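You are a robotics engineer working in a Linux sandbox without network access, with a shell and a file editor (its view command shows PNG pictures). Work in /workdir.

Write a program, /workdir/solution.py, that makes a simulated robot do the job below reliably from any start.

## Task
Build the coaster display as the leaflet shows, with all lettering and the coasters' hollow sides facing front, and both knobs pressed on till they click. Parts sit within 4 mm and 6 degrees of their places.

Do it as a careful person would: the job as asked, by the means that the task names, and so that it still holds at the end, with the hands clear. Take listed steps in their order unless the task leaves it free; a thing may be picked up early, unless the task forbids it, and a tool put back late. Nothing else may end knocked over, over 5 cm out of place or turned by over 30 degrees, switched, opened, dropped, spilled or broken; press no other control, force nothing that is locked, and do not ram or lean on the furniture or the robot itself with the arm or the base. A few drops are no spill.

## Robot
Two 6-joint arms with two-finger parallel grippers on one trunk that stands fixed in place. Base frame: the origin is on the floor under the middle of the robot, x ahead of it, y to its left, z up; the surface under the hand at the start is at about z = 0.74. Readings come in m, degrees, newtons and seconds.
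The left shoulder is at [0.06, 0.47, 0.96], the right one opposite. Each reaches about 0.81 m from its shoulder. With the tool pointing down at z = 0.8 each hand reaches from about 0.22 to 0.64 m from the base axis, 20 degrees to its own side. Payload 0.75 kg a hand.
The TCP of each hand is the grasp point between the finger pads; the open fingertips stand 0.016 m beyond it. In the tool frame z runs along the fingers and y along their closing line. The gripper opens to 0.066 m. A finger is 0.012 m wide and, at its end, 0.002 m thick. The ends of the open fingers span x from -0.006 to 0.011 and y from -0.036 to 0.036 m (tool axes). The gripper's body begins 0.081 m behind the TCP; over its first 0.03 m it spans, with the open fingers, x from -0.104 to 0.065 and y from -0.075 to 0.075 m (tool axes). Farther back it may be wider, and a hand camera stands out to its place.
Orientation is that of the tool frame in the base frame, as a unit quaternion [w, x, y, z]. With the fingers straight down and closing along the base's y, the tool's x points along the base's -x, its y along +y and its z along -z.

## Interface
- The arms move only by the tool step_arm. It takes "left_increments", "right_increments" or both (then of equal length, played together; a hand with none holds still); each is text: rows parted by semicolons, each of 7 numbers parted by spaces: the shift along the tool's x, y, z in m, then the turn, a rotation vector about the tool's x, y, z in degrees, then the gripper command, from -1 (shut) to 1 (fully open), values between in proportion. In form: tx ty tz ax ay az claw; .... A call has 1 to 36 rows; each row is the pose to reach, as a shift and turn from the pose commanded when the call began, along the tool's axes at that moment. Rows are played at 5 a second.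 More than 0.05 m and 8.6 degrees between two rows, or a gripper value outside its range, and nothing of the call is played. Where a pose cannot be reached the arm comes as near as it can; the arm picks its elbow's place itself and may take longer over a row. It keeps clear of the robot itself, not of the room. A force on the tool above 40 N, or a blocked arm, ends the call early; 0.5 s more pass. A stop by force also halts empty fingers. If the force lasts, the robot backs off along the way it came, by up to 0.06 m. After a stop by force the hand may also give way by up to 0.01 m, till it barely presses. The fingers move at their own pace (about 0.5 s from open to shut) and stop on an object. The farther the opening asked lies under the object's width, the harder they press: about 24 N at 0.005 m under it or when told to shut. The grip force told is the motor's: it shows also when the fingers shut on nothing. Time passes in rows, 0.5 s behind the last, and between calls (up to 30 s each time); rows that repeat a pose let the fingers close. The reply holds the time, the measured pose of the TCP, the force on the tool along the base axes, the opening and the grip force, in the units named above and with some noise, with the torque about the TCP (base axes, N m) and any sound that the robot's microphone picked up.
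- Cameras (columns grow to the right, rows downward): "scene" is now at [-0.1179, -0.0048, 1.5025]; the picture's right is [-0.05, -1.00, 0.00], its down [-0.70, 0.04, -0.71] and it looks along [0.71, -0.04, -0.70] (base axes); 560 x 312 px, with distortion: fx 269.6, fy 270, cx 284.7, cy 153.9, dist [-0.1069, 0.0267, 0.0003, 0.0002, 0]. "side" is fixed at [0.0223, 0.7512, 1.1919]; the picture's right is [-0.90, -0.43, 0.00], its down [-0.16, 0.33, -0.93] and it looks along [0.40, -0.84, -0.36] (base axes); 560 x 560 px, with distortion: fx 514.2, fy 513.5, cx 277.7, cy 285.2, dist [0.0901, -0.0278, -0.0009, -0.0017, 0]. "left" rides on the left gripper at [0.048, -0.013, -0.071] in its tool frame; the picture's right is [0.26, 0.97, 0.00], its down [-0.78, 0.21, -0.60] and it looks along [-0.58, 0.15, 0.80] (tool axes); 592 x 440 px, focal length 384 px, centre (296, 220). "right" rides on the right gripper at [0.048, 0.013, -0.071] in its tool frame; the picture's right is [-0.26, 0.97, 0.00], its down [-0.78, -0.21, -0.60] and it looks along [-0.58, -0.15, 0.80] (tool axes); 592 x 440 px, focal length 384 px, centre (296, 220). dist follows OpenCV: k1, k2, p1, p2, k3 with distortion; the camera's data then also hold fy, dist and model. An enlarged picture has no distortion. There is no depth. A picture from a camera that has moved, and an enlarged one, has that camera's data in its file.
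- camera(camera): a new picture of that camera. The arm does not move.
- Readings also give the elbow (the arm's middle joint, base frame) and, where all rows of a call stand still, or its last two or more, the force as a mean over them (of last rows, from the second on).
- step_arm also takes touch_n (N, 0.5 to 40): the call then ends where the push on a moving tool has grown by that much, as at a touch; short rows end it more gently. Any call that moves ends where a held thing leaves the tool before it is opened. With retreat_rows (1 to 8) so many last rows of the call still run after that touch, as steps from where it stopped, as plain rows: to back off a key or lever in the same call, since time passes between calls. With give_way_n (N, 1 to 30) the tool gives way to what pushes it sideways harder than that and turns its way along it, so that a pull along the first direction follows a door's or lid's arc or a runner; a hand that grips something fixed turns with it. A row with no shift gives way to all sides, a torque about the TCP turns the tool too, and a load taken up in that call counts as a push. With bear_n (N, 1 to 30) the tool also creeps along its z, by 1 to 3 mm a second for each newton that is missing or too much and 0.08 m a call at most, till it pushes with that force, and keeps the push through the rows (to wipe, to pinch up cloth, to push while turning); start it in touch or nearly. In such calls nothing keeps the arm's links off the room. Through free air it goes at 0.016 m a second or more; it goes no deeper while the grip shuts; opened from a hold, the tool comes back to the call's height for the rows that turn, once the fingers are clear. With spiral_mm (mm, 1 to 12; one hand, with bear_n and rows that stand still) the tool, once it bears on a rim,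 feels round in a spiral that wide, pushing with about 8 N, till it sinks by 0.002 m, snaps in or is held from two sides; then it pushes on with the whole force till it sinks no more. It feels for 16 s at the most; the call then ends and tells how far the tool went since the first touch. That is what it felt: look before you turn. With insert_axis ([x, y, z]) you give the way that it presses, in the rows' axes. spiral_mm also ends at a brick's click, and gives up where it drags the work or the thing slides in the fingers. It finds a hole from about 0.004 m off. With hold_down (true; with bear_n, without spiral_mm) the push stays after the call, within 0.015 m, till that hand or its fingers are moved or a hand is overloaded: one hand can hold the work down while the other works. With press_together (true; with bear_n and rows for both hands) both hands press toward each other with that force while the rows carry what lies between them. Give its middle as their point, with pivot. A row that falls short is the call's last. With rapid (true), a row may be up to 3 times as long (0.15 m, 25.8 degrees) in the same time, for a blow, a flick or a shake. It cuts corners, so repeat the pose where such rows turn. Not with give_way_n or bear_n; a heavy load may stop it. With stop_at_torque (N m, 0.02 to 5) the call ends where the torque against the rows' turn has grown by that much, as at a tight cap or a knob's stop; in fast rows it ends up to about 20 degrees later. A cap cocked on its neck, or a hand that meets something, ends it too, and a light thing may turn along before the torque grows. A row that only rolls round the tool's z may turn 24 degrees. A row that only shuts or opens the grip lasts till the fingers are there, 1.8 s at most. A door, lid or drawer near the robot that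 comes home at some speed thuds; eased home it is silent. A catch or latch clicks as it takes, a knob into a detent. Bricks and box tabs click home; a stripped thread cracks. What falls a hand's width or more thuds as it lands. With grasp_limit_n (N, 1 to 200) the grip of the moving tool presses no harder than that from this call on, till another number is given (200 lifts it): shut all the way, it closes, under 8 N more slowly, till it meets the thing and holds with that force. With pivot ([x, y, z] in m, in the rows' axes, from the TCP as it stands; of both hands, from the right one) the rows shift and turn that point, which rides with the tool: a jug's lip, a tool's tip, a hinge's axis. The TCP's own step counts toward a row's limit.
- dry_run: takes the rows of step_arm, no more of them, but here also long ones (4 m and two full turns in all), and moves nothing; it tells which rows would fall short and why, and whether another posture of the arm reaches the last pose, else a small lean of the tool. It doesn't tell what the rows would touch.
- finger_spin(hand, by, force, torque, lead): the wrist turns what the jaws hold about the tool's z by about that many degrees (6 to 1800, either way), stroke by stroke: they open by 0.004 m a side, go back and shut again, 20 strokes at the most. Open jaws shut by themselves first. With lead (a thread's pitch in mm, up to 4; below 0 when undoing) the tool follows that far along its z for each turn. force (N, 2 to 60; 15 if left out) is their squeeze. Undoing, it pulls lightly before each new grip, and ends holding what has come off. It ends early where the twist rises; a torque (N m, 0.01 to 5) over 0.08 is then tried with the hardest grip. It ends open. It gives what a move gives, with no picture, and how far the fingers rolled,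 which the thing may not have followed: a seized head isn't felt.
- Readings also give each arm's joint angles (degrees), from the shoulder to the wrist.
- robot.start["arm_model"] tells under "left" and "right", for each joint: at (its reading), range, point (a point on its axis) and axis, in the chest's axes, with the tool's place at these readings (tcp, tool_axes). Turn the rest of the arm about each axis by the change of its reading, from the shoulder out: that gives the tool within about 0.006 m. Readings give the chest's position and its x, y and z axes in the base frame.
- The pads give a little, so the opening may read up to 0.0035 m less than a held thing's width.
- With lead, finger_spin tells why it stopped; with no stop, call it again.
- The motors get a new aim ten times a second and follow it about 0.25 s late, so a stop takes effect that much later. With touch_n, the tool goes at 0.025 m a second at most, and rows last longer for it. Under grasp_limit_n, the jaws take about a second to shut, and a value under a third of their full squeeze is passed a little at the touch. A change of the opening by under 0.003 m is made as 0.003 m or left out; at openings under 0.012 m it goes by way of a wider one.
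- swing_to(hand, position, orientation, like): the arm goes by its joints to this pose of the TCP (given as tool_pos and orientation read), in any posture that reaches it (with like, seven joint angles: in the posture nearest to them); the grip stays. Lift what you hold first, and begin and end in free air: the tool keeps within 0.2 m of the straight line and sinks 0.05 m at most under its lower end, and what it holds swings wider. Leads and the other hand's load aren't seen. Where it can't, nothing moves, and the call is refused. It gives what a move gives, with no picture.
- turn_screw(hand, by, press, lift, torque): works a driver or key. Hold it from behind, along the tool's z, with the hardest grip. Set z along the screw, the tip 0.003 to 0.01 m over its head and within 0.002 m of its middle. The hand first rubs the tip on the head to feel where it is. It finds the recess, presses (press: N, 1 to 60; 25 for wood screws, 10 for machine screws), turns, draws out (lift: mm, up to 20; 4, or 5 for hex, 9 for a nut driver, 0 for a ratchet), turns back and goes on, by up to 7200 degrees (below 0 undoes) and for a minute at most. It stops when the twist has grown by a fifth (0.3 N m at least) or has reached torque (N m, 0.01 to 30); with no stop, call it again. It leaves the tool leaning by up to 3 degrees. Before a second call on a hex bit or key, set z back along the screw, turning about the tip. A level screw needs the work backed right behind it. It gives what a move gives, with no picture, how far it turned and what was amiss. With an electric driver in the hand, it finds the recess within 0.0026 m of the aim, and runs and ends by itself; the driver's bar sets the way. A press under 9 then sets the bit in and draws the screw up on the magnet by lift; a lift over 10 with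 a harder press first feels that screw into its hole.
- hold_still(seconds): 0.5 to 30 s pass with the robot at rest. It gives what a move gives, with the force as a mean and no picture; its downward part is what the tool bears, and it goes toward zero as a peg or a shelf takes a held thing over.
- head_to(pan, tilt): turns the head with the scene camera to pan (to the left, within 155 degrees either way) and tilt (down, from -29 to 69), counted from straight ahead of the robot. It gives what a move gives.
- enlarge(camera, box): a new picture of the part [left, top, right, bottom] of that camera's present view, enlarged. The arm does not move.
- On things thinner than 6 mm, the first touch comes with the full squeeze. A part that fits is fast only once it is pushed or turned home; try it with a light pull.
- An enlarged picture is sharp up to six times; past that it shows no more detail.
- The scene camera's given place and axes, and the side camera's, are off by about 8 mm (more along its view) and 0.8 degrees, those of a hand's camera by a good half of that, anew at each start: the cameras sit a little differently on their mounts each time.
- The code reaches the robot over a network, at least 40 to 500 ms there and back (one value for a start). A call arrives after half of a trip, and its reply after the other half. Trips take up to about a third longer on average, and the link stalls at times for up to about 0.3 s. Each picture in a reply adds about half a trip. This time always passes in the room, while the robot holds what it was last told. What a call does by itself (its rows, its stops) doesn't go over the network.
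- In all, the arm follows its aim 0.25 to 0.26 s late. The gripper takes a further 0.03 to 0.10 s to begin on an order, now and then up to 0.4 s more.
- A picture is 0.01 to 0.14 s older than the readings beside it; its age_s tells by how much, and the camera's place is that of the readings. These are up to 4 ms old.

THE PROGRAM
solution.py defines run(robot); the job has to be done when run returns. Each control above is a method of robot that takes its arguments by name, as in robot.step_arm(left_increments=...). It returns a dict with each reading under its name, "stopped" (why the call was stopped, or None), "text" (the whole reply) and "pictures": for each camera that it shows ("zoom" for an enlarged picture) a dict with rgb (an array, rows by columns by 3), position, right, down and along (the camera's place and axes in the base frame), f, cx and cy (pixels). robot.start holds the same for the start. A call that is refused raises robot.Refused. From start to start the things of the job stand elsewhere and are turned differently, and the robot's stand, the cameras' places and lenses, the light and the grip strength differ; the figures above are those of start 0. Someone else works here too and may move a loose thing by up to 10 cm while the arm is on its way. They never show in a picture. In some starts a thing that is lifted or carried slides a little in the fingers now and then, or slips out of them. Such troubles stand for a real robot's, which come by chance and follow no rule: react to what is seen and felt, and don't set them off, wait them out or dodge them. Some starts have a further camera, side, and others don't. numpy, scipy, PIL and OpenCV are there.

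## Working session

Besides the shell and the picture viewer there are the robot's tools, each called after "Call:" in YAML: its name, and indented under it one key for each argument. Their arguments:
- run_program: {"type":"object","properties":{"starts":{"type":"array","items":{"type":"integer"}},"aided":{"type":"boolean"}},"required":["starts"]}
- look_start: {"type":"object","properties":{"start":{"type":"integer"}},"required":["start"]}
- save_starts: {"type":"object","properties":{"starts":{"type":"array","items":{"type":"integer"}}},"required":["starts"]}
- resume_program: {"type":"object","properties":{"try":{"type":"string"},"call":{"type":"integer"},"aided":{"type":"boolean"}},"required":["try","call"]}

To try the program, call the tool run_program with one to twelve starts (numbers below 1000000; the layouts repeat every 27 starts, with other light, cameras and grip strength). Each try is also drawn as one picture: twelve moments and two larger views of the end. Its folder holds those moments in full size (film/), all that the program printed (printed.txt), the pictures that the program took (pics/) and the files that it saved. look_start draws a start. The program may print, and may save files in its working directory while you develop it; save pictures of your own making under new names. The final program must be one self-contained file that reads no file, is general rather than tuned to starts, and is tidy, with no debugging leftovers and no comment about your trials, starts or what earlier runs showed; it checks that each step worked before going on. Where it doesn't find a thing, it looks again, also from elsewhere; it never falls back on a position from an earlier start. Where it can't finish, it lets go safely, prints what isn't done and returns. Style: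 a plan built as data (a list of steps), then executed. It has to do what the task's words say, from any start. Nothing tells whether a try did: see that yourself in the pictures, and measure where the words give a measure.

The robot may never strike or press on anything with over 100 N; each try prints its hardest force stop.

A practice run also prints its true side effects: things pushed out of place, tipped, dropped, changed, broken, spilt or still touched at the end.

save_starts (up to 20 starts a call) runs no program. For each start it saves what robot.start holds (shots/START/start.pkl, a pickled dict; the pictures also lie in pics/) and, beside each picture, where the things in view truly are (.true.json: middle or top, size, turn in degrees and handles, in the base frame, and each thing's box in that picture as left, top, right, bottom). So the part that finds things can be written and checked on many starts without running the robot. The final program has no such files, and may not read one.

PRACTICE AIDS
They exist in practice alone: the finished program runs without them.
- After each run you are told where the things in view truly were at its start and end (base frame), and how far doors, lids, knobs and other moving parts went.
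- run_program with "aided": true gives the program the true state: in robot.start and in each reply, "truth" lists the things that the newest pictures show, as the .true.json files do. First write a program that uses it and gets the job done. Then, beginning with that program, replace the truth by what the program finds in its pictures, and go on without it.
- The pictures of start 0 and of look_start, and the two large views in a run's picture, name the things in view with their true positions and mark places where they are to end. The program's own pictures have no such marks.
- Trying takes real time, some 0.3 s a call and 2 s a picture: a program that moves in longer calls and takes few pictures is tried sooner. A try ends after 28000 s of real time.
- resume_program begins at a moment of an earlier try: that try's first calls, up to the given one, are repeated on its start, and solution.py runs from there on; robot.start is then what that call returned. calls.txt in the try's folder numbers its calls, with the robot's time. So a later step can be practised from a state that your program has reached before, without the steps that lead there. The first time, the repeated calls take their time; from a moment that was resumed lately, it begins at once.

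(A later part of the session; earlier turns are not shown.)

```bash
cd /workdir && cat src/70_choice.py src/80_skills.py
```

```text
# ---------------------------------------------------------------------------
# Choosing hands, grasps and resting places
# ---------------------------------------------------------------------------

BACK_OFF = at(z=-45)
HOVER = 18 * MM


def strain(arm, tools):
    """How awkward these tool poses are for an arm; infinite where it cannot take them."""
    q = arm.solve(tools)
    room = joint_room(q)
    stretch = np.maximum(0, 1 - (q[..., 2] - JOINT_LOW[2]) / (35 * DEG))
    camera_level = 1 + (tools @ arm.mount)[..., 2, 2]
    cost = (3 * stretch ** 2 + 2 * np.maximum(0, 1 - room / (15 * DEG)) ** 2
            + 0.6 * (1 + tools[..., 2, 2]) + 0.6 * camera_level ** 2)
    return np.where(room > 0, cost, np.inf)


def visit_costs(bench, arm, kind, tools, ignore):
    """The cost of taking or leaving a part with the tool at each of these poses."""
    stages = np.array([tools, tools @ BACK_OFF, shifted(tools, Z * (kind.sink * MM + HOVER))])
    cost, q = strain(arm, stages).max(0), arm.solve(stages)
    cost[abs(q - q[0]).max((0, -1)) > 50 * DEG] = np.inf
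    fine = np.isfinite(cost)
    if fine.any():
        around = Space(bench, arm, ignore, kind.gap, alone=True)
        gap = np.min([around.gaps(stage[fine]) for stage in q], axis=0)
        tightness = 3 * np.maximum(0, 1 - gap / (12 * MM)) ** 2 + 3 * np.maximum(0, 2 - gap / MM)
        cost[fine] += np.where(gap > -2 * MM, tightness, np.inf)
    return cost


@dataclass
class Carry:
    """A way to bring a part to a place: the arm, and its hold on the part at the start."""
    cost: float = np.inf
    arm: Arm = None
    kind: Kind = None
    hold: np.ndarray = None
    place: Place = None


def cheapest(ways):
    return min(ways, key=lambda way: way.cost, default=Carry())


def best_carry(bench, part, start, place, ignore=()):
    kind, ways = KINDS[part.kind], []
    holds = kind.holds @ at(z=-kind.lying * (start[2, 2] < 0.9))
    for arm in bench.arms:
        take = visit_costs(bench, arm, kind, start @ holds, [part])
        if np.isfinite(take).any():
            leave = visit_costs(bench, arm, kind, place.T @ holds, [part, *ignore])
            higher = (kind.grasps[:, 2, 3] - kind.grasps[0, 2, 3]) / MM
            total = take + leave.min(1, keepdims=True) + kind.shallow * higher[:, None]
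            hold = holds.reshape(-1, 4, 4)[total.argmin()]
            ways.append(Carry(total.min(), arm, kind, hold, place))
    return cheapest(ways)


def is_free(bench, part, place):
    """Whether a part would stand in a place with room between it and all other things."""
    margin = 3 * MM if place.sink else 15 * MM
    points = carry(place.T, skin(part.shape))
    points[:, 2] = np.maximum(points[:, 2], points[:, 2].min() + place.sink + margin + 10 * MM)
    others = [body for body in bench.things.values() if body is not part]
    return gap_between(points, others) > margin


def onward_costs(bench, part, spots, place, ignore=()):
    """The spots that are free, each with the cost of bringing the part on from there to a place."""
    return [(spot, 1 + best_carry(bench, part, spot.T, place, ignore).cost)
            for spot in spots if is_free(bench, part, spot)]


def best_stopover(bench, part, spots):
    """The carry to that one of the spots for which it and the way on cost least together."""
    ways = [(best_carry(bench, part, part.T, spot), onward)
            for spot, onward in spots if onward < np.inf]
    return cheapest(replace(way, cost=way.cost + onward) for way, onward in ways)


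def best_pick(bench, part, kind):
    """The easiest way to take a part up, wherever it goes then."""
    holds = kind.holds.reshape(-1, 4, 4)
    costs = {arm: visit_costs(bench, arm, kind, part.T @ holds, [part]) for arm in bench.arms}
    return cheapest(Carry(cost.min(), arm, kind, holds[cost.argmin()])
                    for arm, cost in costs.items())


def ways_on(bench, arm, part, spots):
    """Some holds with which an arm can take a part over, each with the best spot to bring it to."""
    kind, ways = shared_grasp(part) if part.kind in BARS else KINDS[part.kind], []
    for holds in kind.holds:
        way = cheapest(Carry(visit_costs(bench, arm, kind, spot.T @ holds, [part]).min() + onward,
                             arm, kind, None, spot) for spot, onward in spots)
        ways += [replace(way, hold=hold) for hold in holds[::6] if way.cost < np.inf]
    return sorted(ways, key=lambda way: way.cost)[:60]


def best_meeting(bench, giver, ways):
    """Joint angles that offer the held part to the other hand, and that hand's best way on."""
    taker, options = ways[0].arm, []
    points = RANDOM.uniform([0.38, -0.15, 1.0], [0.55, 0.15, 1.14], (40000, 3))
    tools = pose(points, random_turns(len(points)))
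    tools = tools[strain(giver, tools) < 4]
    tools = tools[Space(bench, giver).gaps(giver.solve(tools)) > 0.035]
    slope = abs((tools @ giver.in_hand)[:, 2, 1]) * (giver.held.kind in BARS)
    offer_costs = np.where(slope < 0.4, strain(giver, tools), np.inf)
    for way in ways:
        takes = tools @ giver.in_hand @ np.array([way.hold, way.hold @ BACK_OFF])[:, None]
        cost = offer_costs + strain(taker, takes).max(0) + way.cost
        around = Space(bench, taker, [giver.held], way.kind.gap, alone=True)
        things = around.obstacles
        for best in cost.argsort()[:5]:
            offer, q = giver.solve(tools[best]), taker.solve(takes[:, best])
            around.obstacles = things + giver.bodies(offer)
            gap = around.gaps(q).min() if cost[best] < np.inf else 0
            if gap > 10 * MM and abs(q[0] - q[1]).max() < 30 * DEG:
                options.append((60 * min(gap, 0.02) - cost[best], offer, way))
    if not options:
        raise Failed(f"the hands cannot pass the {giver.held.name} between them")
    return best_of(options)[1:]


def best_handle(bench, arm, goal, handles):
    """A handle of the plinth on an arm's own side, and a hold on it that serves up to the goal."""
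    plinth, options = bench["plinth"], []
    stages = between(plinth.T, goal, np.linspace(0, 1, 4))
    outward = plinth.T[:3, 1] * np.sign(plinth.T[1, 1]) * SIDES[arm.side]
    for rank, handle in enumerate(handles):
        holds = handle.holds.reshape(-1, 4, 4)
        palms = carry(plinth.T @ holds, PALM_BALLS[:, :3])
        holds = holds[clearance(palms, PALM_BALLS[:, 3], [plinth]) > 4 * MM]
        cost = np.max([visit_costs(bench, arm, handle, T @ holds, [plinth]) for T in stages], 0)
        q = arm.solve(stages[:, None] @ holds)
        cost[abs(np.diff(q, axis=0)).max((0, 2)) > 25 * DEG] = np.inf
        centres, radii = arm.balls(q[0], handle.gap)
        cost[((centres - plinth.middle) @ outward - radii).min(1) < 8 * MM] = np.inf
        cost += 1.5 * (rank + abs(holds[:, 1, 1]))
        options.append((cost.min(), handle, holds[cost.argmin()]))
    cost, handle, hold = min(options, key=lambda option: option[0])
    if not np.isfinite(cost):
        raise Failed(f"the {arm.side} hand cannot reach the plinth")
    return handle, hold


# ---------------------------------------------------------------------------
# Skills
# ---------------------------------------------------------------------------

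def make_room(bench, arm):
    if not bench.other(arm).at_home:
        travel(bench, bench.other(arm), HOME)


def withdraw(bench):
    for arm in bench.arms:
        travel(bench, arm, HOME)


def reach_for(bench, arm, part, kind, hold):
    """Brings the open fingers to either side of a part."""
    machine = bench.machine
    machine.grip([arm], kind.gap)
    travel(bench, arm, arm.solve(part.T @ hold @ BACK_OFF))
    if bench.is_loose(part) and bench.follow(part) or bench.look(arm, part, reach=12) < SEEN:
        raise Failed(f"the {part.name} is not where it was")
    machine.glide(arm, part.T @ hold @ at(z=-28), 0.004)
    leeway = 8 if part.kind in BARS else 5
    for short in (23, 18, 13, 8, 4, 1, 0):
        goal = part.T @ hold @ at(z=-short)
        machine.creep(arm, goal, 0.3)
        if norm((goal - arm.tool())[:3, 3]) > (leeway + short / 2) * MM:
            raise Failed(f"the {arm.side} hand does not get to the {part.name}")
    if bench.is_loose(part) and bench.follow(part):
        raise Failed(f"the {part.name} has been moved")


def check_grip(arm, part, kind):
    if abs(arm.opening / MM - kind.width + 1.5) > 4.5:
        raise Failed(f"the {arm.side} hand did not close on the {part.name}")


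def take(bench, part, way):
    """Grips a part and lifts it clear."""
    machine, arm, kind = bench.machine, way.arm, way.kind
    if not np.isfinite(way.cost):
        raise Failed(f"no hand can move the {part.name}")
    make_room(bench, arm)
    reach_for(bench, arm, part, kind, way.hold)
    machine.grip([arm], 0)
    machine.clicked = False
    part.leave(0 if bench.is_loose(part) else kind.sink * MM)
    check_grip(arm, part, kind)
    arm.clasp(part, kind, way.hold)
    machine.lift(arm, kind.sink * MM + HOVER)
    bench.look(arm, part)
    check_hold(arm)


def tool_for(arm, goal):
    """The tool's pose that puts the held part at a goal."""
    return goal @ inv(arm.in_hand)


class Lowering:
    """Brings a held part down into a place, by sight and by touch."""

    def __init__(self, bench, arm, place, aside):
        self.bench, self.machine, self.arm, self.part = bench, bench.machine, arm, arm.held
        self.aside = aside * [1, 1, 0]
        tools = tool_for(arm, place.T @ arm.kind.turns)
        cost = visit_costs(bench, arm, arm.kind, tools, [self.part])
        if not np.isfinite(cost).any():
            raise Failed(f"the {arm.side} hand cannot bring the {self.part.name} to its place")
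        self.place = Place(place.base, place.seat @ arm.kind.turns[cost.argmin()], place.sink)

    def above(self, height):
        return shifted(tool_for(self.arm, self.place.T), self.aside + Z * height)

    def offset(self):
        return (self.arm.tool() @ self.arm.in_hand - self.place.T)[:3, 3]

    def astray(self):
        return norm(self.offset()[:2]) > 7 * MM or self.offset()[2] < -5 * MM

    def watch(self):
        self.bench.look(self.arm, self.part, self.place.T)
        check_hold(self.arm)

    def approach(self):
        """Comes to just above the place, and returns the height last aimed at."""
        arm, sink = self.arm, self.place.sink
        travel(self.bench, arm, arm.solve(self.above(sink + HOVER + 12 * MM)))
        plinth = self.bench["plinth"]
        if self.place.base in self.bench.pile(plinth) and self.bench.follow(plinth):
            travel(self.bench, arm, arm.solve(self.above(sink + HOVER + 12 * MM)))
        self.watch()
        self.machine.glide(arm, self.above(sink + HOVER), 0.003)
        level, watched = sink + HOVER, False
        while self.offset()[2] > sink + 4 * MM and level > sink - 10 * MM:
            level -= 3 * MM
            self.machine.creep(arm, self.above(level))
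            if not watched and self.offset()[2] < sink + 11 * MM:
                watched = True
                self.watch()
        return level

    def sink(self, level, enough):
        """Goes down till the part rests no higher than enough; wiggles it where it catches."""
        arm, wiggles, stalls = self.arm, 0, 0
        while wiggles < 5 and level > -25 * MM:
            before = self.offset()[2]
            level -= 7 * MM if 6 * MM < before < self.place.sink - 8 * MM else 3 * MM
            self.machine.creep(arm, self.above(level), 0)
            stalls = stalls + 1 if self.offset()[2] > before - 1.2 * MM else 0
            while (stalls > 2 or stalls and arm.force[2] > 5) and wiggles < 5:
                before = self.offset()[2]
                if before < min(enough, (2.5 + 1.5 * wiggles) * MM):
                    return
                wiggles += 1
                toward = np.clip(-1000 * self.offset(), -2, 2) * [1, 1, 0]
                circle = ring(1.5 + 0.6 * wiggles, -wiggles / 2, sides=8) + toward
                self.machine.push(arm, self.above(level), [*circle, 0 * Z])
                if self.astray():
                    return
                stalls *= self.offset()[2] > before - 1.5 * MM

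    def press(self):
        """Pushes down ever harder till a click is heard."""
        for force in (5, 10, 15, 20, 25, 30):
            self.machine.push(self.arm, self.above(0), [-Z * force] * 2)
            if self.machine.clicked:
                return True
        return False


class Threading(Lowering):
    """Brings the sign down over both posts, which may lean a little in their holes."""

    def astray(self):
        now, due = carry(np.array([self.arm.tool() @ self.arm.in_hand, self.place.T]), SIGN_HOLES)
        return super().astray() or norm((now - due)[:, :2]).max() > 8 * MM

    def watch(self):
        super().watch()
        posts = sorted((self.bench[name] for name in POSTS), key=lambda post: post.T[1, 3])
        for post in posts:
            if self.bench.is_gone(post, self.bench.last_views):
                post.leave(KINDS["post"].sink * MM)
                raise Failed(f"the {post.name} has left its hole")
        if self.offset()[2] > self.place.sink:
            holes = carry(self.place.T, SIGN_HOLES)
            tips = np.vstack([carry(post.T, POST_TIP) for post in posts])
            onto = level_motion(holes[holes[:, 1].argsort()], tips)
            self.place.seat = inv(self.place.base.T) @ onto @ self.place.T

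    def sink(self, level, enough):
        """Goes on only if both tips have entered; a sign with one end caught tilts and jams."""
        while -10 * MM < level - self.offset()[2] and self.offset()[2] > self.place.sink - 6 * MM:
            level -= 3 * MM
            self.machine.creep(self.arm, self.above(level), 0)
        self.watch()
        if abs(self.part.T[2, 1]) < 1.5 * DEG and not self.astray():
            super().sink(level, enough)


def has_lost(arm):
    return arm.opening < (arm.kind.width - 5) * MM


def check_hold(arm):
    if has_lost(arm):
        raise Failed(f"the {arm.held.name} slipped out of the fingers")


def let_go(bench, arm, place):
    """Opens the fingers, draws them back and checks that the part has stayed in its place."""
    machine, part = bench.machine, arm.held
    machine.relax([arm])
    machine.grip([arm], arm.kind.gap)
    arm.held, part.base, part.T = None, place.base, place.T
    machine.glide(arm, arm.tool() @ BACK_OFF, 0.008)
    if bench.look(arm, part) < SEEN:
        part.base = None
    if part.base is None or place.base.kind != "post" and not rests_in(part, place):
        raise Failed(f"the {part.name} did not stay in its place")


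def put(bench, arm, place):
    """Sets the held part into a place; a knob on a post is pressed till it clicks."""
    arm.held.target, snaps = place, place.base.kind == "post"
    enough = 7 * MM if snaps else np.clip(0.4 * place.sink, 4 * MM, 6 * MM)
    drift, threads = np.zeros(3), arm.held.kind == "sign" and place.sink > 0
    for probe in np.array([0 * X, 0 * X, -X, X, Y, -Y]) * 2.5:
        aside = place.T[:3, :3] @ (probe - arm.kind.ahead * X) * MM - drift
        lowering = (Threading if threads else Lowering)(bench, arm, place, aside)
        bench.machine.clicked = False
        lowering.sink(lowering.approach(), enough)
        lowering.watch()
        home = lowering.offset()[2] < enough + 1 * MM and not lowering.astray()
        if snaps:
            home = bench.machine.clicked or home and lowering.press()
        if home:
            return let_go(bench, arm, lowering.place)
        drift = np.clip(lowering.offset() - lowering.aside, -2 * MM, 2 * MM)
        bench.machine.relax([arm])
        bench.machine.lift(arm, place.sink + HOVER - lowering.offset()[2])
    raise Failed(f"the {arm.held.name} does not go in")


def move(bench, part, way):
    take(bench, part, way)
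    put(bench, way.arm, way.place)


def hand_over(bench, giver, offer, way):
    """Passes the held part to the other hand, at the joint angles of the offer."""
    machine, part = bench.machine, giver.held
    taker, kind, hold = way.arm, way.kind, way.hold
    travel(bench, giver, offer)
    bench.look(giver, part)
    check_hold(giver)
    giver.held = None
    try:
        reach_for(bench, taker, part, kind, hold)
        machine.grip([taker], 0)
        check_grip(taker, part, kind)
    except Failed:
        giver.held = part
        free_hand(bench, taker)
        raise
    taker.clasp(part, kind, hold)
    machine.grip([giver], giver.kind.gap + 6 * MM)
    machine.glide(giver, giver.tool() @ BACK_OFF, 0.008)
    make_room(bench, taker)
    bench.look(taker, part)
    check_hold(taker)


def set_down(bench, arm):
    """Puts a held part back where it came from, or else on whatever is right below it."""
    machine = bench.machine
    machine.relax([arm])
    if arm.held.kind == "knob" and machine.clicked:
        return let_go(bench, arm, arm.held.target)
    try:
        machine.lift(arm, arm.kind.sink * MM + HOVER)
        machine.swing(arm, arm.q - sag(arm.q))
        put(bench, arm, arm.held.origin)
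    except Failed:
        if arm.held:
            machine.touch_down(arm)


def free_hand(bench, arm):
    """Sets down what a hand holds, and draws it back from whatever it is at."""
    machine = bench.machine
    if arm.held and not has_lost(arm):
        set_down(bench, arm)
    if arm.held:
        lost, arm.held = arm.held, None
        lost.T = arm.tool() @ arm.in_hand
        lost.T = shifted(lost.T, Z * (TABLE_TOP - lost.points[:, 2].min()))
    if not arm.at_home:
        machine.relax([arm])
        machine.grip([arm], min(FULL_OPENING, max(arm.gap, arm.opening + 14 * MM)))
        with suppress(Failed):
            machine.glide(arm, arm.tool() @ BACK_OFF, 0.008)
        machine.swing(arm, arm.q - sag(arm.q))


def tilt_of(plinth):
    """The angle by which the plinth's far side hangs lower than its near side."""
    return np.arcsin(plinth.T[0, 2])


def levelled(plinth):
    """The plinth's pose once its far side is raised, about its nearer feet."""
    feet = at(-FEET * np.sign(plinth.T[0, 0]), 0, -PLINTH_HEIGHT)
    return pose((plinth.T @ feet)[:3, 3], Z * heading(plinth.T)) @ inv(feet)


def haul(bench, holds, T, forces):
    """Aims both hands at their holds on the plinth at pose T, and adds a force for each."""
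    aims = {arm: arm.solve(T @ holds[arm]) - sag(arm.q) + arm.yielding(force)
            for arm, force in zip(holds, forces)}
    bench.machine.play({arm: [np.clip(aim, arm.q - MOST_LEAD, arm.q + MOST_LEAD)]
                        for arm, aim in aims.items()}, 0.006)


def raise_far_side(bench, holds):
    """Pulls up ever harder till the plinth's far feet clear the board; returns the force."""
    plinth = bench["plinth"]
    level = levelled(plinth)
    for force in range(6, 31, 2):
        haul(bench, holds, level, [Z * force] * 2)
        fit([bench.zoom(plinth.points)], [plinth], bench.scene(), [bench.play_of(plinth)])
        if tilt_of(plinth) < -0.7 * DEG:
            plinth.T = level
            return force
    raise Failed("the plinth's far side does not rise")


def slide_plinth(bench, goal, lifted=False):
    """Slides the plinth to a goal with both hands, which take part of its weight."""
    machine, plinth = bench.machine, bench["plinth"]
    choice = [HANDLES[int(plinth.T[0, 0] < 0)]] if lifted else HANDLES
    handles = {arm: best_handle(bench, arm, goal, choice) for arm in bench.arms}
    make_room(bench, bench.arms[0])
    for arm, (handle, hold) in handles.items():
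        reach_for(bench, arm, plinth, handle, hold)
    machine.grip(bench.arms, 0)
    for arm, (handle, _) in handles.items():
        check_grip(arm, plinth, handle)
    holds = {arm: inv(plinth.T) @ arm.tool() for arm in bench.arms}
    upward = Z * (raise_far_side(bench, holds) if lifted else 5)
    start, pulls = plinth.T, np.zeros((2, 3))
    spots = np.array([hold[:3, 3] for hold in holds.values()])
    for stride in np.r_[5, 10, np.full(40, 15)] * MM:
        left = norm((goal - plinth.T)[:2, 3])
        if left < 10 * MM:
            break
        target = between(plinth.T, goal, min(1, stride / left))
        haul(bench, holds, target, upward + pulls)
        for arm, (handle, _) in handles.items():
            check_grip(arm, plinth, handle)
        hands = np.array([arm.tool()[:3, 3] for arm in holds])
        pulls = 0.9 * pulls + 200 * (carry(target, spots) - hands) * [1, 1, 0]
        pulls *= min(1, 22 / norm(pulls).max())
        plinth.T = level_motion(carry(start, spots), hands) @ start
    haul(bench, holds, plinth.T, 0 * pulls)
    machine.relax(bench.arms)
    for arm, (handle, _) in handles.items():
        machine.grip([arm], handle.gap)
        machine.glide(arm, arm.tool() @ BACK_OFF, 0.008)
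    withdraw(bench)
    bench.review()
    if norm((goal - plinth.T)[:2, 3]) > 25 * MM or lifted and tilt_of(plinth) > 2 * DEG:
        raise Failed("the plinth did not follow the hands")
```

```bash
cd /workdir && cat src/90_plan.py && cat dev/t9.py dev/t3.py
```

```text
# ---------------------------------------------------------------------------
# The steps
# ---------------------------------------------------------------------------

def building_site(bench):
    """Where on the board the plinth is within easy reach of both hands."""
    board = bench["board"]
    x, y = board.T[:2, 3] / MM
    turned = abs(heading(bench["plinth"].T)) > np.pi / 2
    return Place(board, at(max(-100, 360 - x), np.clip(-y, -35, 35), PLINTH_HEIGHT, 180 * turned))


def place_of(bench, name):
    """The place of a part in the display; post 1 and knob 1 go on the robot's right."""
    plinth, (kind, *number) = bench["plinth"], name.split()
    sink = KINDS[bench[name].kind].sink * MM
    if kind == "knob":
        return Place(bench[f"post {number[0]}"], inv(SEATS["post 1"]) @ SEATS["knob 1"], sink)
    if kind == "post" and plinth.T[1, 1] < 0:
        name = f"post {3 - int(number[0])}"
    return Place(plinth, SEATS[name], sink)


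def find_things(bench):
    for arm in bench.arms:
        bench.machine.swing(arm, HOME)
    for pan, tilt in ((0, 52), (14, 48), (-14, 48), (0, 60)):
        bench.turn_head(pan, tilt)
        if bench.survey():
            return
    bench.things.clear()
    raise Failed("the kit is not in sight")


def views_of(bench, point, paint):
    """Pictures of a place from four sides and from the head, for seeking a paint."""
    arm, views = bench.arms[int(point[1] < 0)], []
    make_room(bench, arm)
    bench.machine.grip([arm], FULL_OPENING)
    x, y = np.clip([point[0], abs(point[1])], [0.38, 0.1], [0.55, 0.4])
    for q in viewpoints(bench, arm, point, ([x - 0.2, y - 0.2, 0.93], [x + 0.12, y + 0.2, 1.1]), 4):
        travel(bench, arm, q)
        views.append(bench.hand_view(arm, around=101))
        for finger in arm.bodies()[:2]:
            views[-1].blot(paint, finger.points)
    travel(bench, arm, HOME)
    return views + [bench.zoom(point[None], 0.25)]


def hunt(bench, part):
    """Looks for a lost part where it was last, and then all along the board."""
    last, paint = part.T, part.shape.paints[0]
    for point in (part.middle, *bench.on_board([0], (220, 440, 0, -220, -440))):
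        views = views_of(bench, point, paint)
        shown = bench.find(part, views, point)
        if SEEN < shown < 0.8:
            point, part.T, part.base = part.middle, last, None
            shown = bench.find(part, views + views_of(bench, point, paint), point)
        if shown > 0.6:
            return
        part.T, part.base = last, None
    raise Failed(f"the {part.name} is nowhere to be seen")


def locate(bench, name):
    """Makes sure that a loose part is where the model has it, and that a bar stands upright."""
    part = bench[name]
    if bench.is_loose(part):
        views = [bench.zoom(part.points, 0.12)]
        bench.follow(part, views)
        if agreement(views, part, bench.scene()) < SEEN:
            part.leave()
    slots = [old for old in (part.target, part.origin) if old and old.sink and part.kind != "knob"]
    if part.base is None and not any(bench.find_in_slot(part, slot) for slot in slots):
        hunt(bench, part)
    if part.kind in BARS and not part.upright:
        set_upright(bench, part, parkings(bench, part))


def parkings(bench, bar):
    """Free places for a bar beside the board, each with the cost of mounting it from there."""
    site = building_site(bench)
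    spots = [Place(bench.table, at(10, side * y, -BOARD_THICKNESS, yaw))
             for side in (1, -1) for y in (445, 505) for yaw in (90, -90)]
    return onward_costs(bench, bar, spots, Place(site.base, site.seat @ SEATS[bar.name]),
                        [*bench.pile(bench["plinth"]), bench["riser"], bench["sign"]])


def set_upright(bench, part, spots):
    """Picks up a part that has fallen over, turns it from hand to hand, and stands it in a spot."""
    pick = best_pick(bench, part, fallen_grasp(part))
    ways = ways_on(bench, bench.other(pick.arm), part, spots)
    if not ways:
        raise Failed(f"there is no room to stand the {part.name} up")
    take(bench, part, pick)
    offer, way = best_meeting(bench, pick.arm, ways)
    hand_over(bench, pick.arm, offer, way)
    put(bench, way.arm, way.place)
    if part.kind != "post":
        hunt(bench, part)
    if not part.upright:
        raise Failed(f"the {part.name} is not the right way up yet")


def set_aside(bench, name):
    """Moves a part out of the plinth's way, if it is in it."""
    locate(bench, name)
    part, plinth, site = bench[name], bench["plinth"], building_site(bench)
    track = [Body(PLINTH, T) for T in between(plinth.T, site.T, np.linspace(0, 1, 5))]
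    room = 12 * MM if part.kind == "knob" else 39 * MM
    if gap_between(carry(part.T, skin(part.shape)), track) > room:
        return
    if part.kind == "knob":
        spots = [Place(bench["board"], at(x, y)) for x in (0, 45) for y in (290, 330, 370)]
        spots = [(spot, 0) for spot in spots if is_free(bench, part, spot)]
    else:
        spots = parkings(bench, part)
    move(bench, part, best_stopover(bench, part, spots))


def draw_plinth_near(bench):
    """Brings the plinth within reach; feet that stand off the board are first lifted onto it."""
    plinth, inward = bench["plinth"], -bench["board"].T[:3, 0]
    if tilt_of(plinth) > 2 * DEG:
        if bench.overhang() > 12 * MM:
            slide_plinth(bench, shifted(plinth.T, inward * (bench.overhang() + 4 * MM)))
        on_board = shifted(levelled(plinth), inward * (bench.overhang() + 35 * MM))
        slide_plinth(bench, on_board, lifted=True)
    site = building_site(bench).T
    if norm(plinth.points - carry(site, PLINTH.points)).max() > 25 * MM:
        slide_plinth(bench, site)


def stopovers(bench, part):
    """Places on the display where one hand can leave a part for the other."""
    if part.kind == "knob":
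        if bench["plinth"].T[0, 0] > 0:
            return [Place(bench["plinth"], at(-44, y)) for y in (-178, -140, -105, 105, 140, 178)]
        return [Place(bench["sign"], at(0, y, 40)) for y in span(120, 40)]
    return [place_of(bench, other.name) for other in bench.things.values()
            if other.kind == part.kind and other is not part]


def bring_nearer(bench, part, place):
    """Moves a part to a spot from which it gets to its place far more easily, if there is one."""
    direct = best_carry(bench, part, part.T, place).cost
    if direct > 2.5:
        spots = onward_costs(bench, part, stopovers(bench, part), place)
        detour = best_stopover(bench, part, spots)
        by_both_hands = np.inf
        if part.kind in ("post", "tile") and not part.upright:
            by_both_hands = max(9, best_pick(bench, part, fallen_grasp(part)).cost)
        if by_both_hands < min(direct, detour.cost):
            set_upright(bench, part, [(place, 0), *spots])
        elif detour.cost < direct:
            move(bench, part, detour)


def mount(bench, name):
    """Puts a part in its place in the display, unless it is there; the sign needs its posts."""
    locate(bench, name)
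    if name == "sign":
        for post in POSTS:
            mount(bench, post)
    part, place = bench[name], place_of(bench, name)
    if not rests_in(part, place):
        bring_nearer(bench, part, place)
    if not rests_in(part, place):
        move(bench, part, best_carry(bench, part, part.T, place))


def inspect(bench):
    """Looks over the finished display, with the hands clear of it."""
    withdraw(bench)
    views = [bench.zoom(carry(bench["plinth"].T, block((-65, 65), (0, y), (0, 200)) * MM))
             for y in (200, -200)]
    bench.blot_dark(views, [])
    bench.adjust(views, [], 6)
    for name in SEATS:
        if bench.is_gone(bench[name], views) or not rests_in(bench[name], place_of(bench, name)):
            raise Failed(f"the {name} is not in its place")


# Each step is an action and the parts that it is done to, one by one.
PLAN = [
    (find_things,),
    (calibrate,),
    (locate, "knob 1", "knob 2"),
    (set_aside, "riser", "sign", "knob 1", "knob 2"),
    (draw_plinth_near,),
    (mount, "riser"),
    (mount, "post 1", "post 2"),
    (mount, "black tile", "white tile"),
    (mount, "purple coaster", "blue coaster", "green coaster"),
    (mount, "yellow coaster", "orange coaster", "red coaster"),
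    (mount, "sign"),
    (mount, "knob 1", "knob 2"),
    (inspect,),
]
TRIES = 4
# A picture that shows nothing of a thing can also leave the numerics with nothing to work on.
TROUBLES = (Failed, ArithmeticError, LookupError, ValueError, cv2.error)


def recover(bench):
    """Frees the hands, takes them home and looks again where things are; tells whether it has."""
    for _ in range(TRIES):
        try:
            for arm in bench.arms:
                free_hand(bench, arm)
            if bench.things:
                withdraw(bench)
                bench.review()
            return True
        except TROUBLES as trouble:
            print(f"Trouble: {trouble}.")
    return False


def attempt(bench, action, *names):
    """Tries an action a few times, and tells whether it has worked."""
    for _ in range(TRIES):
        try:
            action(bench, *names)
            return True
        except TROUBLES as trouble:
            print(f"Trouble: {trouble}.")
            if not recover(bench):
                break
    return False


def farthest_first(bench, names):
    """The order in which parts from one rack need not be carried over one another."""
    rack = np.mean([bench[name].T[1, 3] for name in names])
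    return sorted(names, key=lambda name: -abs(place_of(bench, name).T[1, 3] - rack))


def execute(bench):
    """Works through the plan, and returns the steps that are left undone."""
    for number, (action, *names) in enumerate(PLAN):
        if action is mount and bench[names[0]].kind != "knob":
            names = farthest_first(bench, names)
        for done in range(max(1, len(names))):
            if not attempt(bench, action, *names[done:done + 1]):
                return [(action, *names[done:]), *PLAN[number + 1:]]
    return []


def run(robot):
    undone = execute(Bench(Machine(robot)))
    for action, *names in undone:
        print("Not done:", action.__name__.replace("_", " "), ", ".join(names))
    if not undone:
        print("The display is built.")


# bar drops only, short plan
def inject9(robot):
    rng = np.random.default_rng(int(abs(robot.start['left_tool_pos'][1]) * 1e4 + robot.start['pictures']['scene']['f'] * 100)); old_put = put
    todo = {('riser', False), ('sign', False), ('riser', True)}
    def my_put(bench, arm, place):
        part = arm.held; key = part.name, place.sink > 0
        if key not in todo or arm.kind is not KINDS[part.kind]: return old_put(bench, arm, place)
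        todo.remove(key)
        goal = arm.solve(Lowering(bench, arm, place, 0 * X).above(place.sink + HOVER + 12 * MM))
        way = paced([[arm.q, *Space(bench, arm).route(goal)]], 0.024)[0]
        k = int(min(len(way) - 4, rng.integers(1, 15))); rows = way[:k + 3] - sag(way[:k + 3])
        rows = np.vstack([np.linspace(arm.aim, rows[0], 3)[1:], rows, rows[-1]])
        text = arm.rows(rows).split('; ')
        text = [t if i < k + 2 else t.rsplit(' ', 1)[0] + ' %.3f' % (2 * (arm.kind.width + 12) / 66 - 1) for i, t in enumerate(text)]
        bench.machine.call('step_arm', **{arm.side + '_increments': '; '.join(text)})
        bench.machine.grip([arm], 0)
        raise Failed('TEST %s %d' % (part.name, k))
    globals()['put'] = my_put
del PLAN[6:]
_run = run
def run(robot):
    inject9(robot); _run(robot)
def run(robot):
    import traceback
    R = Recorder(robot); trace(); hooks(R); b = Bench(Machine(R))
    out = open('log.txt', 'w'); real = print
    def log(*a):
        if str(a[0]).startswith('Trouble'): a = (*a, len(R.log))
        real(*a, file=out); out.flush()
        if not str(a[0]).startswith(' '): LINES.append(' '.join(map(str, a)))
    globals()['print'] = log; LINES = []; t0 = time.process_time()
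    try: u = execute(b); print('UNDONE %s %s' % (u[0][0].__name__, u[0][1:]) if u else 'BUILT')
    except Exception as e: print(' ', traceback.format_exc()); print('CRASH', repr(e))
    print(' cpu', time.process_time() - t0)
    R.save(); real(*[l[:90] for l in LINES[:-1][:400] if l.startswith(('Trouble', 'back'))], LINES[-1], sep=' | '); dump(b)
```

Call:
run_program:
  starts: [403,407,408]
  aided: true

```text
start 403: the program ran to its end; ended at 476 s after 291 calls; force stops 0; side effects: none; picture: runs/054_start403/film.png
truly, at the start (base frame, m): terrazzo display plinth middle [0.497, 0.002, 0.777], turned -90.0 degrees; slotted oak riser middle [0.39, 0.045, 0.771], turned 87.0 degrees; purple display coaster middle [0.386, -0.319, 0.8], turned -90.0 degrees; blue display coaster middle [0.548, -0.302, 0.8], turned -90.0 degrees; green display coaster middle [0.278, -0.319, 0.8], turned -90.0 degrees; yellow display coaster middle [0.44, -0.303, 0.8], turned -90.0 degrees; orange display coaster middle [0.332, -0.303, 0.8], turned -90.0 degrees; red display coaster middle [0.494, -0.319, 0.8], turned -90.0 degrees; sign post middle [0.526, 0.342, 0.852], turned -90.0 degrees; sign post middle [0.526, 0.272, 0.852], turned -90.0 degrees; header sign middle [0.314, 0.011, 0.769], turned -89.0 degrees; black price tile middle [0.346, 0.306, 0.774], turned -90.0 degrees; white price tile middle [0.286, 0.306, 0.774], turned -90.0 degrees; post knob middle [0.437, 0.391, 0.762], turned 31.0 degrees; post knob middle [0.436, 0.271, 0.762], turned -90.0 degrees; coaster display work board middle [0.412, 0.001, 0.753], turned -90.0 degrees
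truly, at the end (base frame, m): terrazzo display plinth middle [0.497, 0.002, 0.777], turned -90.0 degrees; slotted oak riser middle [0.426, -0.443, 0.763], turned -180.0 degrees; purple display coaster middle [0.386, -0.319, 0.8], turned -90.0 degrees; blue display coaster middle [0.548, -0.302, 0.8], turned -90.0 degrees; green display coaster middle [0.278, -0.319, 0.8], turned -90.0 degrees; yellow display coaster middle [0.44, -0.303, 0.8], turned -90.0 degrees; orange display coaster middle [0.332, -0.303, 0.8], turned -90.0 degrees; red display coaster middle [0.494, -0.319, 0.8], turned -90.0 degrees; sign post middle [0.526, 0.342, 0.852], turned -90.0 degrees; sign post middle [0.526, 0.272, 0.852], turned -90.0 degrees; header sign middle [0.377, 0.202, 0.768], turned -90.0 degrees; black price tile middle [0.346, 0.305, 0.774], turned -90.0 degrees; white price tile middle [0.286, 0.306, 0.774], turned -90.0 degrees; post knob middle [0.437, 0.391, 0.762], turned 31.0 degrees; post knob middle [0.436, 0.271, 0.762], turned -90.0 degrees
Trouble: TEST riser 12. 95 | Trouble: TEST sign 13. 218 | Trouble: no hand can move the sign. 247 | Trouble: no hand can move the sign. 262 | Trouble: no hand can move the sign. 277 | UNDONE set_aside ('sign', 'knob 1', 'knob 2')

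start 407: the program ran to its end; ended at 433 s after 256 calls; force stops 0; side effects: none; picture: runs/054_start407/film.png
truly, at the start (base frame, m): terrazzo display plinth middle [0.501, 0.001, 0.777], turned -89.0 degrees; slotted oak riser middle [0.376, -0.001, 0.771], turned -89.0 degrees; purple display coaster middle [0.394, -0.321, 0.8], turned -89.0 degrees; blue display coaster middle [0.556, -0.302, 0.8], turned -89.0 degrees; green display coaster middle [0.286, -0.323, 0.8], turned -89.0 degrees; yellow display coaster middle [0.448, -0.304, 0.8], turned -89.0 degrees; orange display coaster middle [0.34, -0.306, 0.8], turned -89.0 degrees; red display coaster middle [0.502, -0.319, 0.8], turned -89.0 degrees; sign post middle [0.525, 0.342, 0.852], turned -89.0 degrees; sign post middle [0.526, 0.272, 0.852], turned -89.0 degrees; header sign middle [0.296, -0.002, 0.769], turned -89.0 degrees; black price tile middle [0.346, 0.303, 0.774], turned -89.0 degrees; white price tile middle [0.286, 0.302, 0.774], turned -89.0 degrees; post knob middle [0.435, 0.34, 0.762], turned -89.0 degrees; post knob middle [0.418, 0.241, 0.762], turned -166.0 degrees; coaster display work board middle [0.416, 0.0, 0.753], turned -89.0 degrees
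truly, at the end (base frame, m): terrazzo display plinth middle [0.501, 0.001, 0.777], turned -89.0 degrees; slotted oak riser middle [0.435, -0.446, 0.763], turned 1.0 degrees; purple display coaster middle [0.394, -0.321, 0.8], turned -89.0 degrees; blue display coaster middle [0.556, -0.302, 0.8], turned -89.0 degrees; green display coaster middle [0.286, -0.323, 0.8], turned -89.0 degrees; yellow display coaster middle [0.448, -0.304, 0.8], turned -89.0 degrees; orange display coaster middle [0.34, -0.306, 0.8], turned -89.0 degrees; red display coaster middle [0.502, -0.319, 0.8], turned -89.0 degrees; sign post middle [0.525, 0.342, 0.852], turned -89.0 degrees; sign post middle [0.526, 0.272, 0.852], turned -89.0 degrees; header sign middle [0.405, 0.259, 0.772], turned -125.0 degrees; black price tile middle [0.346, 0.303, 0.774], turned -89.0 degrees; white price tile middle [0.286, 0.302, 0.774], turned -89.0 degrees; post knob middle [0.435, 0.34, 0.763], turned -89.0 degrees; post knob middle [0.428, 0.234, 0.762], turned -170.0 degrees
Trouble: TEST riser 8. 94 | Trouble: TEST sign 13. 183 | Trouble: no hand can move the sign. 212 | Trouble: no hand can move the sign. 227 | Trouble: no hand can move the sign. 242 | UNDONE set_aside ('sign', 'knob 1', 'knob 2')

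start 408: the program ran to its end; ended at 932 s after 506 calls; force stops 0; side effects: none; picture: runs/054_start408/film.png
truly, at the start (base frame, m): terrazzo display plinth middle [0.546, 0.003, 0.777], turned -89.0 degrees; slotted oak riser middle [0.421, 0.001, 0.771], turned -89.0 degrees; purple display coaster middle [0.44, -0.319, 0.8], turned -89.0 degrees; blue display coaster middle [0.601, -0.3, 0.8], turned -89.0 degrees; green display coaster middle [0.332, -0.321, 0.8], turned -89.0 degrees; yellow display coaster middle [0.493, -0.302, 0.8], turned -89.0 degrees; orange display coaster middle [0.385, -0.304, 0.8], turned -89.0 degrees; red display coaster middle [0.548, -0.317, 0.8], turned -89.0 degrees; sign post middle [0.57, 0.344, 0.852], turned -89.0 degrees; sign post middle [0.571, 0.274, 0.852], turned -89.0 degrees; header sign middle [0.341, -0.001, 0.769], turned -89.0 degrees; black price tile middle [0.39, 0.305, 0.774], turned -89.0 degrees; white price tile middle [0.33, 0.304, 0.774], turned -89.0 degrees; post knob middle [0.481, 0.317, 0.762], turned 106.0 degrees; post knob middle [0.481, 0.272, 0.762], turned -89.0 degrees; coaster display work board middle [0.461, 0.002, 0.753], turned -89.0 degrees
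truly, at the end (base frame, m): terrazzo display plinth middle [0.37, -0.002, 0.777], turned -88.0 degrees; slotted oak riser middle [0.407, 0.0, 0.813], turned 92.0 degrees; purple display coaster middle [0.439, -0.319, 0.8], turned -89.0 degrees; blue display coaster middle [0.604, -0.3, 0.8], turned -89.0 degrees; green display coaster middle [0.331, -0.321, 0.8], turned -89.0 degrees; yellow display coaster middle [0.492, -0.302, 0.8], turned -89.0 degrees; orange display coaster middle [0.384, -0.304, 0.8], turned -89.0 degrees; red display coaster middle [0.547, -0.323, 0.8], turned -89.0 degrees; sign post middle [0.568, 0.343, 0.852], turned -89.0 degrees; sign post middle [0.57, 0.273, 0.852], turned -89.0 degrees; header sign middle [0.463, 0.509, 0.76], turned -177.0 degrees; black price tile middle [0.389, 0.305, 0.774], turned -89.0 degrees; white price tile middle [0.329, 0.304, 0.774], turned -89.0 degrees; post knob middle [0.48, 0.317, 0.762], turned 106.0 degrees; post knob middle [0.48, 0.272, 0.762], turned -89.0 degrees; coaster display work board middle [0.46, 0.001, 0.753], turned -89.0 degrees
Trouble: TEST riser 8. 94 | Trouble: TEST sign 12. 218 | Trouble: TEST riser 12. 429 | BUILT
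```

```bash
cd /workdir && ls runs/054_start403 runs/054_start403/film | head -40; cat dev/replay.py; cat src/20_kit.py
```

```text
runs/054_start403:
calls.txt
film
film.png
log.txt
looks.pkl
pics
printed.txt
rec.pkl
solution.py
state.pkl
states.pkl

runs/054_start403/film:
00_0s.png
01_29s.png
02_55s.png
03_88s.png
04_109s.png
05_144s.png
06_171s.png
07_214s.png
08_269s.png
09_340s.png
10_400s.png
11_476s.png
import pickle,sys,glob
exec(''.join(open(f).read() for f in sorted(glob.glob('/workdir/src/*.py')))+open('/workdir/dev/debug.py').read())
def load(run):
    f=open(glob.glob(f'/workdir/runs/{run}*/rec.pkl')[0],'rb'); first=pickle.load(f); log=[]
    if isinstance(first,tuple): return first
    while True:
        try: log.append(pickle.load(f))
        except Exception: return first,log
class Replay:
    class Refused(Exception): pass
    is_replay=True
    def __init__(s,run): s.start,s.log=load(run); s.i=0
    def __getattr__(s,name):
        def f(**k):
            n,kk,r=s.log[s.i]; s.i+=1
            assert n==name,(n,name,s.i)
            return r
        return f
def joint_history(run):
    """yields (side, aims of the call, q read after)"""
    start,log=load(run); arms={s:Arm(s,start) for s in SIDES}
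    for n,k,r in log:
        if 'left_tool_pos' in r:
            for a in arms.values(): a.read(r)
        if n=='swing_to':
            a=arms[k['hand']]; a.aim=np.delete(k['like'],2)*DEG*a.signs
        if n=='step_arm':
            for s,a in arms.items():
                if s+'_increments' in k:
                    rows=np.array([[float(v) for v in x.split()] for x in k[s+'_increments'].split(';')])
                    aims=inverse(forward(a.aim)@untwist(rows[:,:6]*np.repeat([1,DEG],3))); old=a.aim; a.aim=aims[-1]
                    yield s,old,aims,a.q.copy(),r
def bench_of(run):
    R=Replay(run);b=Bench(Machine(R));restore(b,pickle.load(open(glob.glob(f'/workdir/runs/{run}*/state.pkl')[0],'rb')));return b

_cache={}
def at_look(run,n):
    """bench just before look n, and a function that redoes the look"""
    if run not in _cache: _cache[run]=(Replay(run),pickle.load(open(glob.glob(f'/workdir/runs/{run}*/states.pkl')[0],'rb')))
    R,S=_cache[run]; st,i,side,name,a,k=S[n]
    R.i=i; b=Bench(Machine(R)); restore(b,pickle.loads(st))
    b.lens=[r for nm,kk,r in R.log[:i] if nm=='camera' and kk['camera']=='scene'][-1]['pictures']['scene']
    arm=[x for x in b.arms if x.side==side][0]
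    return b,arm,b[name],a,k


# ---------------------------------------------------------------------------
# The kit.  Each part's x axis points away from its front, its z axis up.
# ---------------------------------------------------------------------------

TABLE_TOP = 0.740
BOARD_THICKNESS, BOARD_REACH = 9, (170, 400)
COLOURS = ("purple", "blue", "green", "yellow", "orange", "red")
BARS, POSTS = ("riser", "sign"), ("post 1", "post 2")
SIDES = {"left": 1, "right": -1}


def coaster_shape(colour):
    disc = lathe([(49, -5), (50, -3.8), (50, 3.8), (49, 5)], sides=40)
    return Shape([(colour, disc[:, [2, 0, 1]])])


def tile_shape(colour):
    return Shape([(colour, block((-3, 3), (-25, 25), (0, 42), 0.8))])


BOARD = Shape(
    [(None, block((-170, 170), (-400, 400), (-BOARD_THICKNESS, 0))),
     ("wood", block((-150, 150), (-375.5, -255), (0, 17), 0.8)),
     ("wood", block((95, 135), (245, 365), (0, 17), 0.8)),
     ("wood", block((-145, -45), (269.5, 340.5), (0, 17), 0.8))],
    [("grey", patch(0, 0, 339, 799, 0))])
PLINTH = Shape(
    [("stone", block((-65, 65), (-200, 200), (-32, 0), 0.8))]
    + [("brass", lathe([(4, 0), (4, 12), (2, 14)], x=38, y=y, sides=12)) for y in (53, -53)],
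    [("hole", ring(10.8, 0, 38, y)) for y in (180, -180)]
    + [("hole", patch(-11, y, 15.7, 84, 0)) for y in (106, 0, -106)]
    + [("hole", patch(-47, y, 11.8, 56, 0)) for y in (53, -53)])
RISER = Shape([("wood", block((-20, 20), (-160, 160), (0, 45), 0.9))])
SIGN = Shape([("teal", block((-10, 10), (-194, 194), (0, 40), 0.8))])
POST = Shape([("wood", lathe([(7.9, 0), (7.9, 154)])),
              ("brass", lathe([(3.9, 154), (3.9, 202), (2, 204)], sides=12))])
KNOB = Shape([("pink", lathe([(7.6, 0), (12.2, 5.3), (12.5, 16.2), (11, 21.1),
                              (8.2, 24.6), (3.6, 27)]))])

PLINTH_HEIGHT, FOOT_HEIGHT = 42, 10
FEET = 42           # the plinth's feet bear that far before and behind its middle
COASTER_RACK = [at(-135 + 54 * n, -304.5 if n % 2 else -320.3, 50.6) for n in range(6)]
TILE_RACK = [at(x, 305, 4) for x in (-65, -125)]
POST_STAND = [at(115, y, 0.5) for y in (270, 340)]
POST_TIP, SIGN_HOLES = grid([0], [0], [204]) * MM, grid([0], (-180, 180), [0]) * MM

# Where the leaflet puts each part, seen from the middle of the plinth's top.
SEATS = {
    "riser": at(38, 0, 0),
    "post 1": at(38, -180, -22),
    "post 2": at(38, 180, -22),
    "black tile": at(-47, 53, -12),
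    "white tile": at(-47, -53, -12),
    "purple coaster": at(38, 106, 77),
    "blue coaster": at(38, 0, 77),
    "green coaster": at(38, -106, 77),
    "yellow coaster": at(-11, 106, 32),
    "orange coaster": at(-11, 0, 32),
    "red coaster": at(-11, -106, 32),
    "sign": at(38, 0, 132),
    "knob 1": at(38, -180, 172),
    "knob 2": at(38, 180, 172),
}

FINGERS_DOWN = pose(turn=np.pi * unit(X + Y))
NO_TURN = np.eye(4)[None]


def grasps(points, tilts):
    """Tool poses on a part that close along its x, tilted about it, either way round."""
    return np.array([at(*point) @ pose(turn=X * tilt * DEG) @ FINGERS_DOWN @ at(yaw=roll)
                     for point in points for tilt in tilts for roll in (0, 180)])


def spins(axis, step):
    return pose(turn=np.outer(np.arange(0, 360, step) * DEG, axis))


@dataclass
class Kind:
    """How parts of one kind are handled; lengths in millimetres."""
    width: float            # between the fingers
    grasps: np.ndarray
    turns: np.ndarray       # the turns that leave the part looking the same
    sink: float             # how far it goes down from first touch to its seat
    slack: float = 9        # between each open finger and the part
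    axis: np.ndarray = 0.0  # about which it is round
    ahead: float = 0.0      # how far in front of its place it goes in best
    lying: float = 0.0      # by how much less deep it is gripped when it lies
    shallow: float = 0.0    # the cost of each millimetre by which a grasp is higher than the first
    wobble: tuple = (1, 4)  # degrees by which it may turn against the pads, and along them

    @property
    def holds(self):
        return self.turns[None] @ self.grasps[:, None]

    @property
    def gap(self):
        return (self.width + 2 * self.slack) * MM


# A coaster is held by its rim on one side and by its back on the other, so it leans in the pads.
COASTER_GRASPS = at(z=41) @ pose(turn=-Y * 4 * DEG) @ grasps([(0, 0, 0)], [0])
POST_GRASPS = np.vstack([grasps([(0, 0, 140)], range(30, 101, 10)),
                         grasps([(0, 0, 100), (0, 0, 120)], range(60, 101, 10))])
LIKE_A_BAR = {"slack": 5, "shallow": 0.1, "wobble": (0.3, 4)}
KINDS = {
    "riser": Kind(40, grasps([Z * 38, Z * 49], span(35, 5)), spins(Z, 180), 14, **LIKE_A_BAR),
    "sign": Kind(20, grasps([Z * 34, Z * 44], span(35, 5)), NO_TURN, 50, **LIKE_A_BAR),
    "post": Kind(16, POST_GRASPS, spins(Z, 10), 22, axis=Z, lying=11),
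    "tile": Kind(6, grasps([(0, 0, 42)], span(45, 5)), NO_TURN, 12),
    "coaster": Kind(10, COASTER_GRASPS, spins(X, 5), 18, 7, axis=X, ahead=1.3),
    "knob": Kind(25, grasps([(0, 0, 14)], range(0, 51, 10)) @ at(z=-8), spins(Z, 15), 10,
                 axis=Z, wobble=(0.3, 1.2)),
}
# The face of a part that tells it from the others: its normal, the points that its lettering
# or its holes make lighter and darker (mm), and the least ratio of their brightness.
SLOT_SPAN = np.add.outer([-106, 0, 106], span(34, 1)).ravel()
PRICE, MARGIN = (grid([-3], span(18, 1), rows) for rows in ((24, 26, 28, 30), (16, 17, 37, 38)))
MARKED_FACES = {
    "sign": (-X, grid([-10], span(100, 1), range(14, 27, 2)),
             grid([-10], span(100, 1), (4, 5, 35, 36)), 1.45),
    "riser": (Z, grid((-15, -13, 13, 15), SLOT_SPAN, [45]),
              grid(span(4, 2), SLOT_SPAN, [45]), 1.25),
    "black tile": (-X, PRICE, MARGIN, 1.3),
    "white tile": (-X, MARGIN, PRICE, 1.08),
    "knob": (-Z, ring(6.5, 0), ring(1.5, 0), 1.3),
}
# The plinth is held by a pin, or by the wall between a coaster slot and its front.
HANDLES = [
    Kind(8, at(z=9) @ grasps([(0, 0, 0)], range(0, 61, 10)) @ at(z=-12),
         np.vstack([at(38, y) @ spins(Z, 10) for y in (53, -53)]), 0),
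    Kind(48, grasps([(-41, y, 8) for y in (120, -120)], span(45, 5)), NO_TURN, 0, 3),
]


def shared_grasp(bar, roll=0.0):
    """How a bar is held beside its middle, with room for a second hand; roll picks the face."""
    frame = pose(bar.shape.middle, Y * roll)
    holds = [grasps([(0, 24 * side, 13)], np.array([-15, -25, -35]) * side) for side in (1, -1)]
    width = np.ptp(carry(inv(frame), bar.shape.points)[:, 0]) / MM
    return Kind(width, frame @ np.vstack(holds), NO_TURN, 0, 7)


def fallen_grasp(part):
    """How a part that has fallen over is picked up, so that the other hand can take it over."""
    roll = np.round(np.arctan2(part.T[2, 0], part.T[2, 2]) / (90 * DEG)) * 90 * DEG
    if part.kind in BARS:
        return shared_grasp(part, roll)
    if part.kind == "tile" and abs(part.T[2, 0]) < 0.85:
        faces = grasps([(0, 0, 0)], range(0, 360, 15)) @ at(z=-21)
        return Kind(6, at(z=21) @ faces, NO_TURN, 0, 7)
    if part.kind == "tile":
        edges = at(z=-3, yaw=90) @ grasps([(0, 0, 0)], span(30, 10)) @ at(z=-17)
        return Kind(50, pose(Z * 16 * MM, Y * roll) @ edges, NO_TURN, 0, 7)
    if part.kind == "post":
        shaft = grasps(np.outer((100, 70, 40, 15), Z), range(40, 141, 10)) @ at(z=-11)
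        return replace(KINDS["post"], grasps=shaft, slack=7)
    raise Failed(f"the {part.name} has fallen over and cannot be gripped")
```

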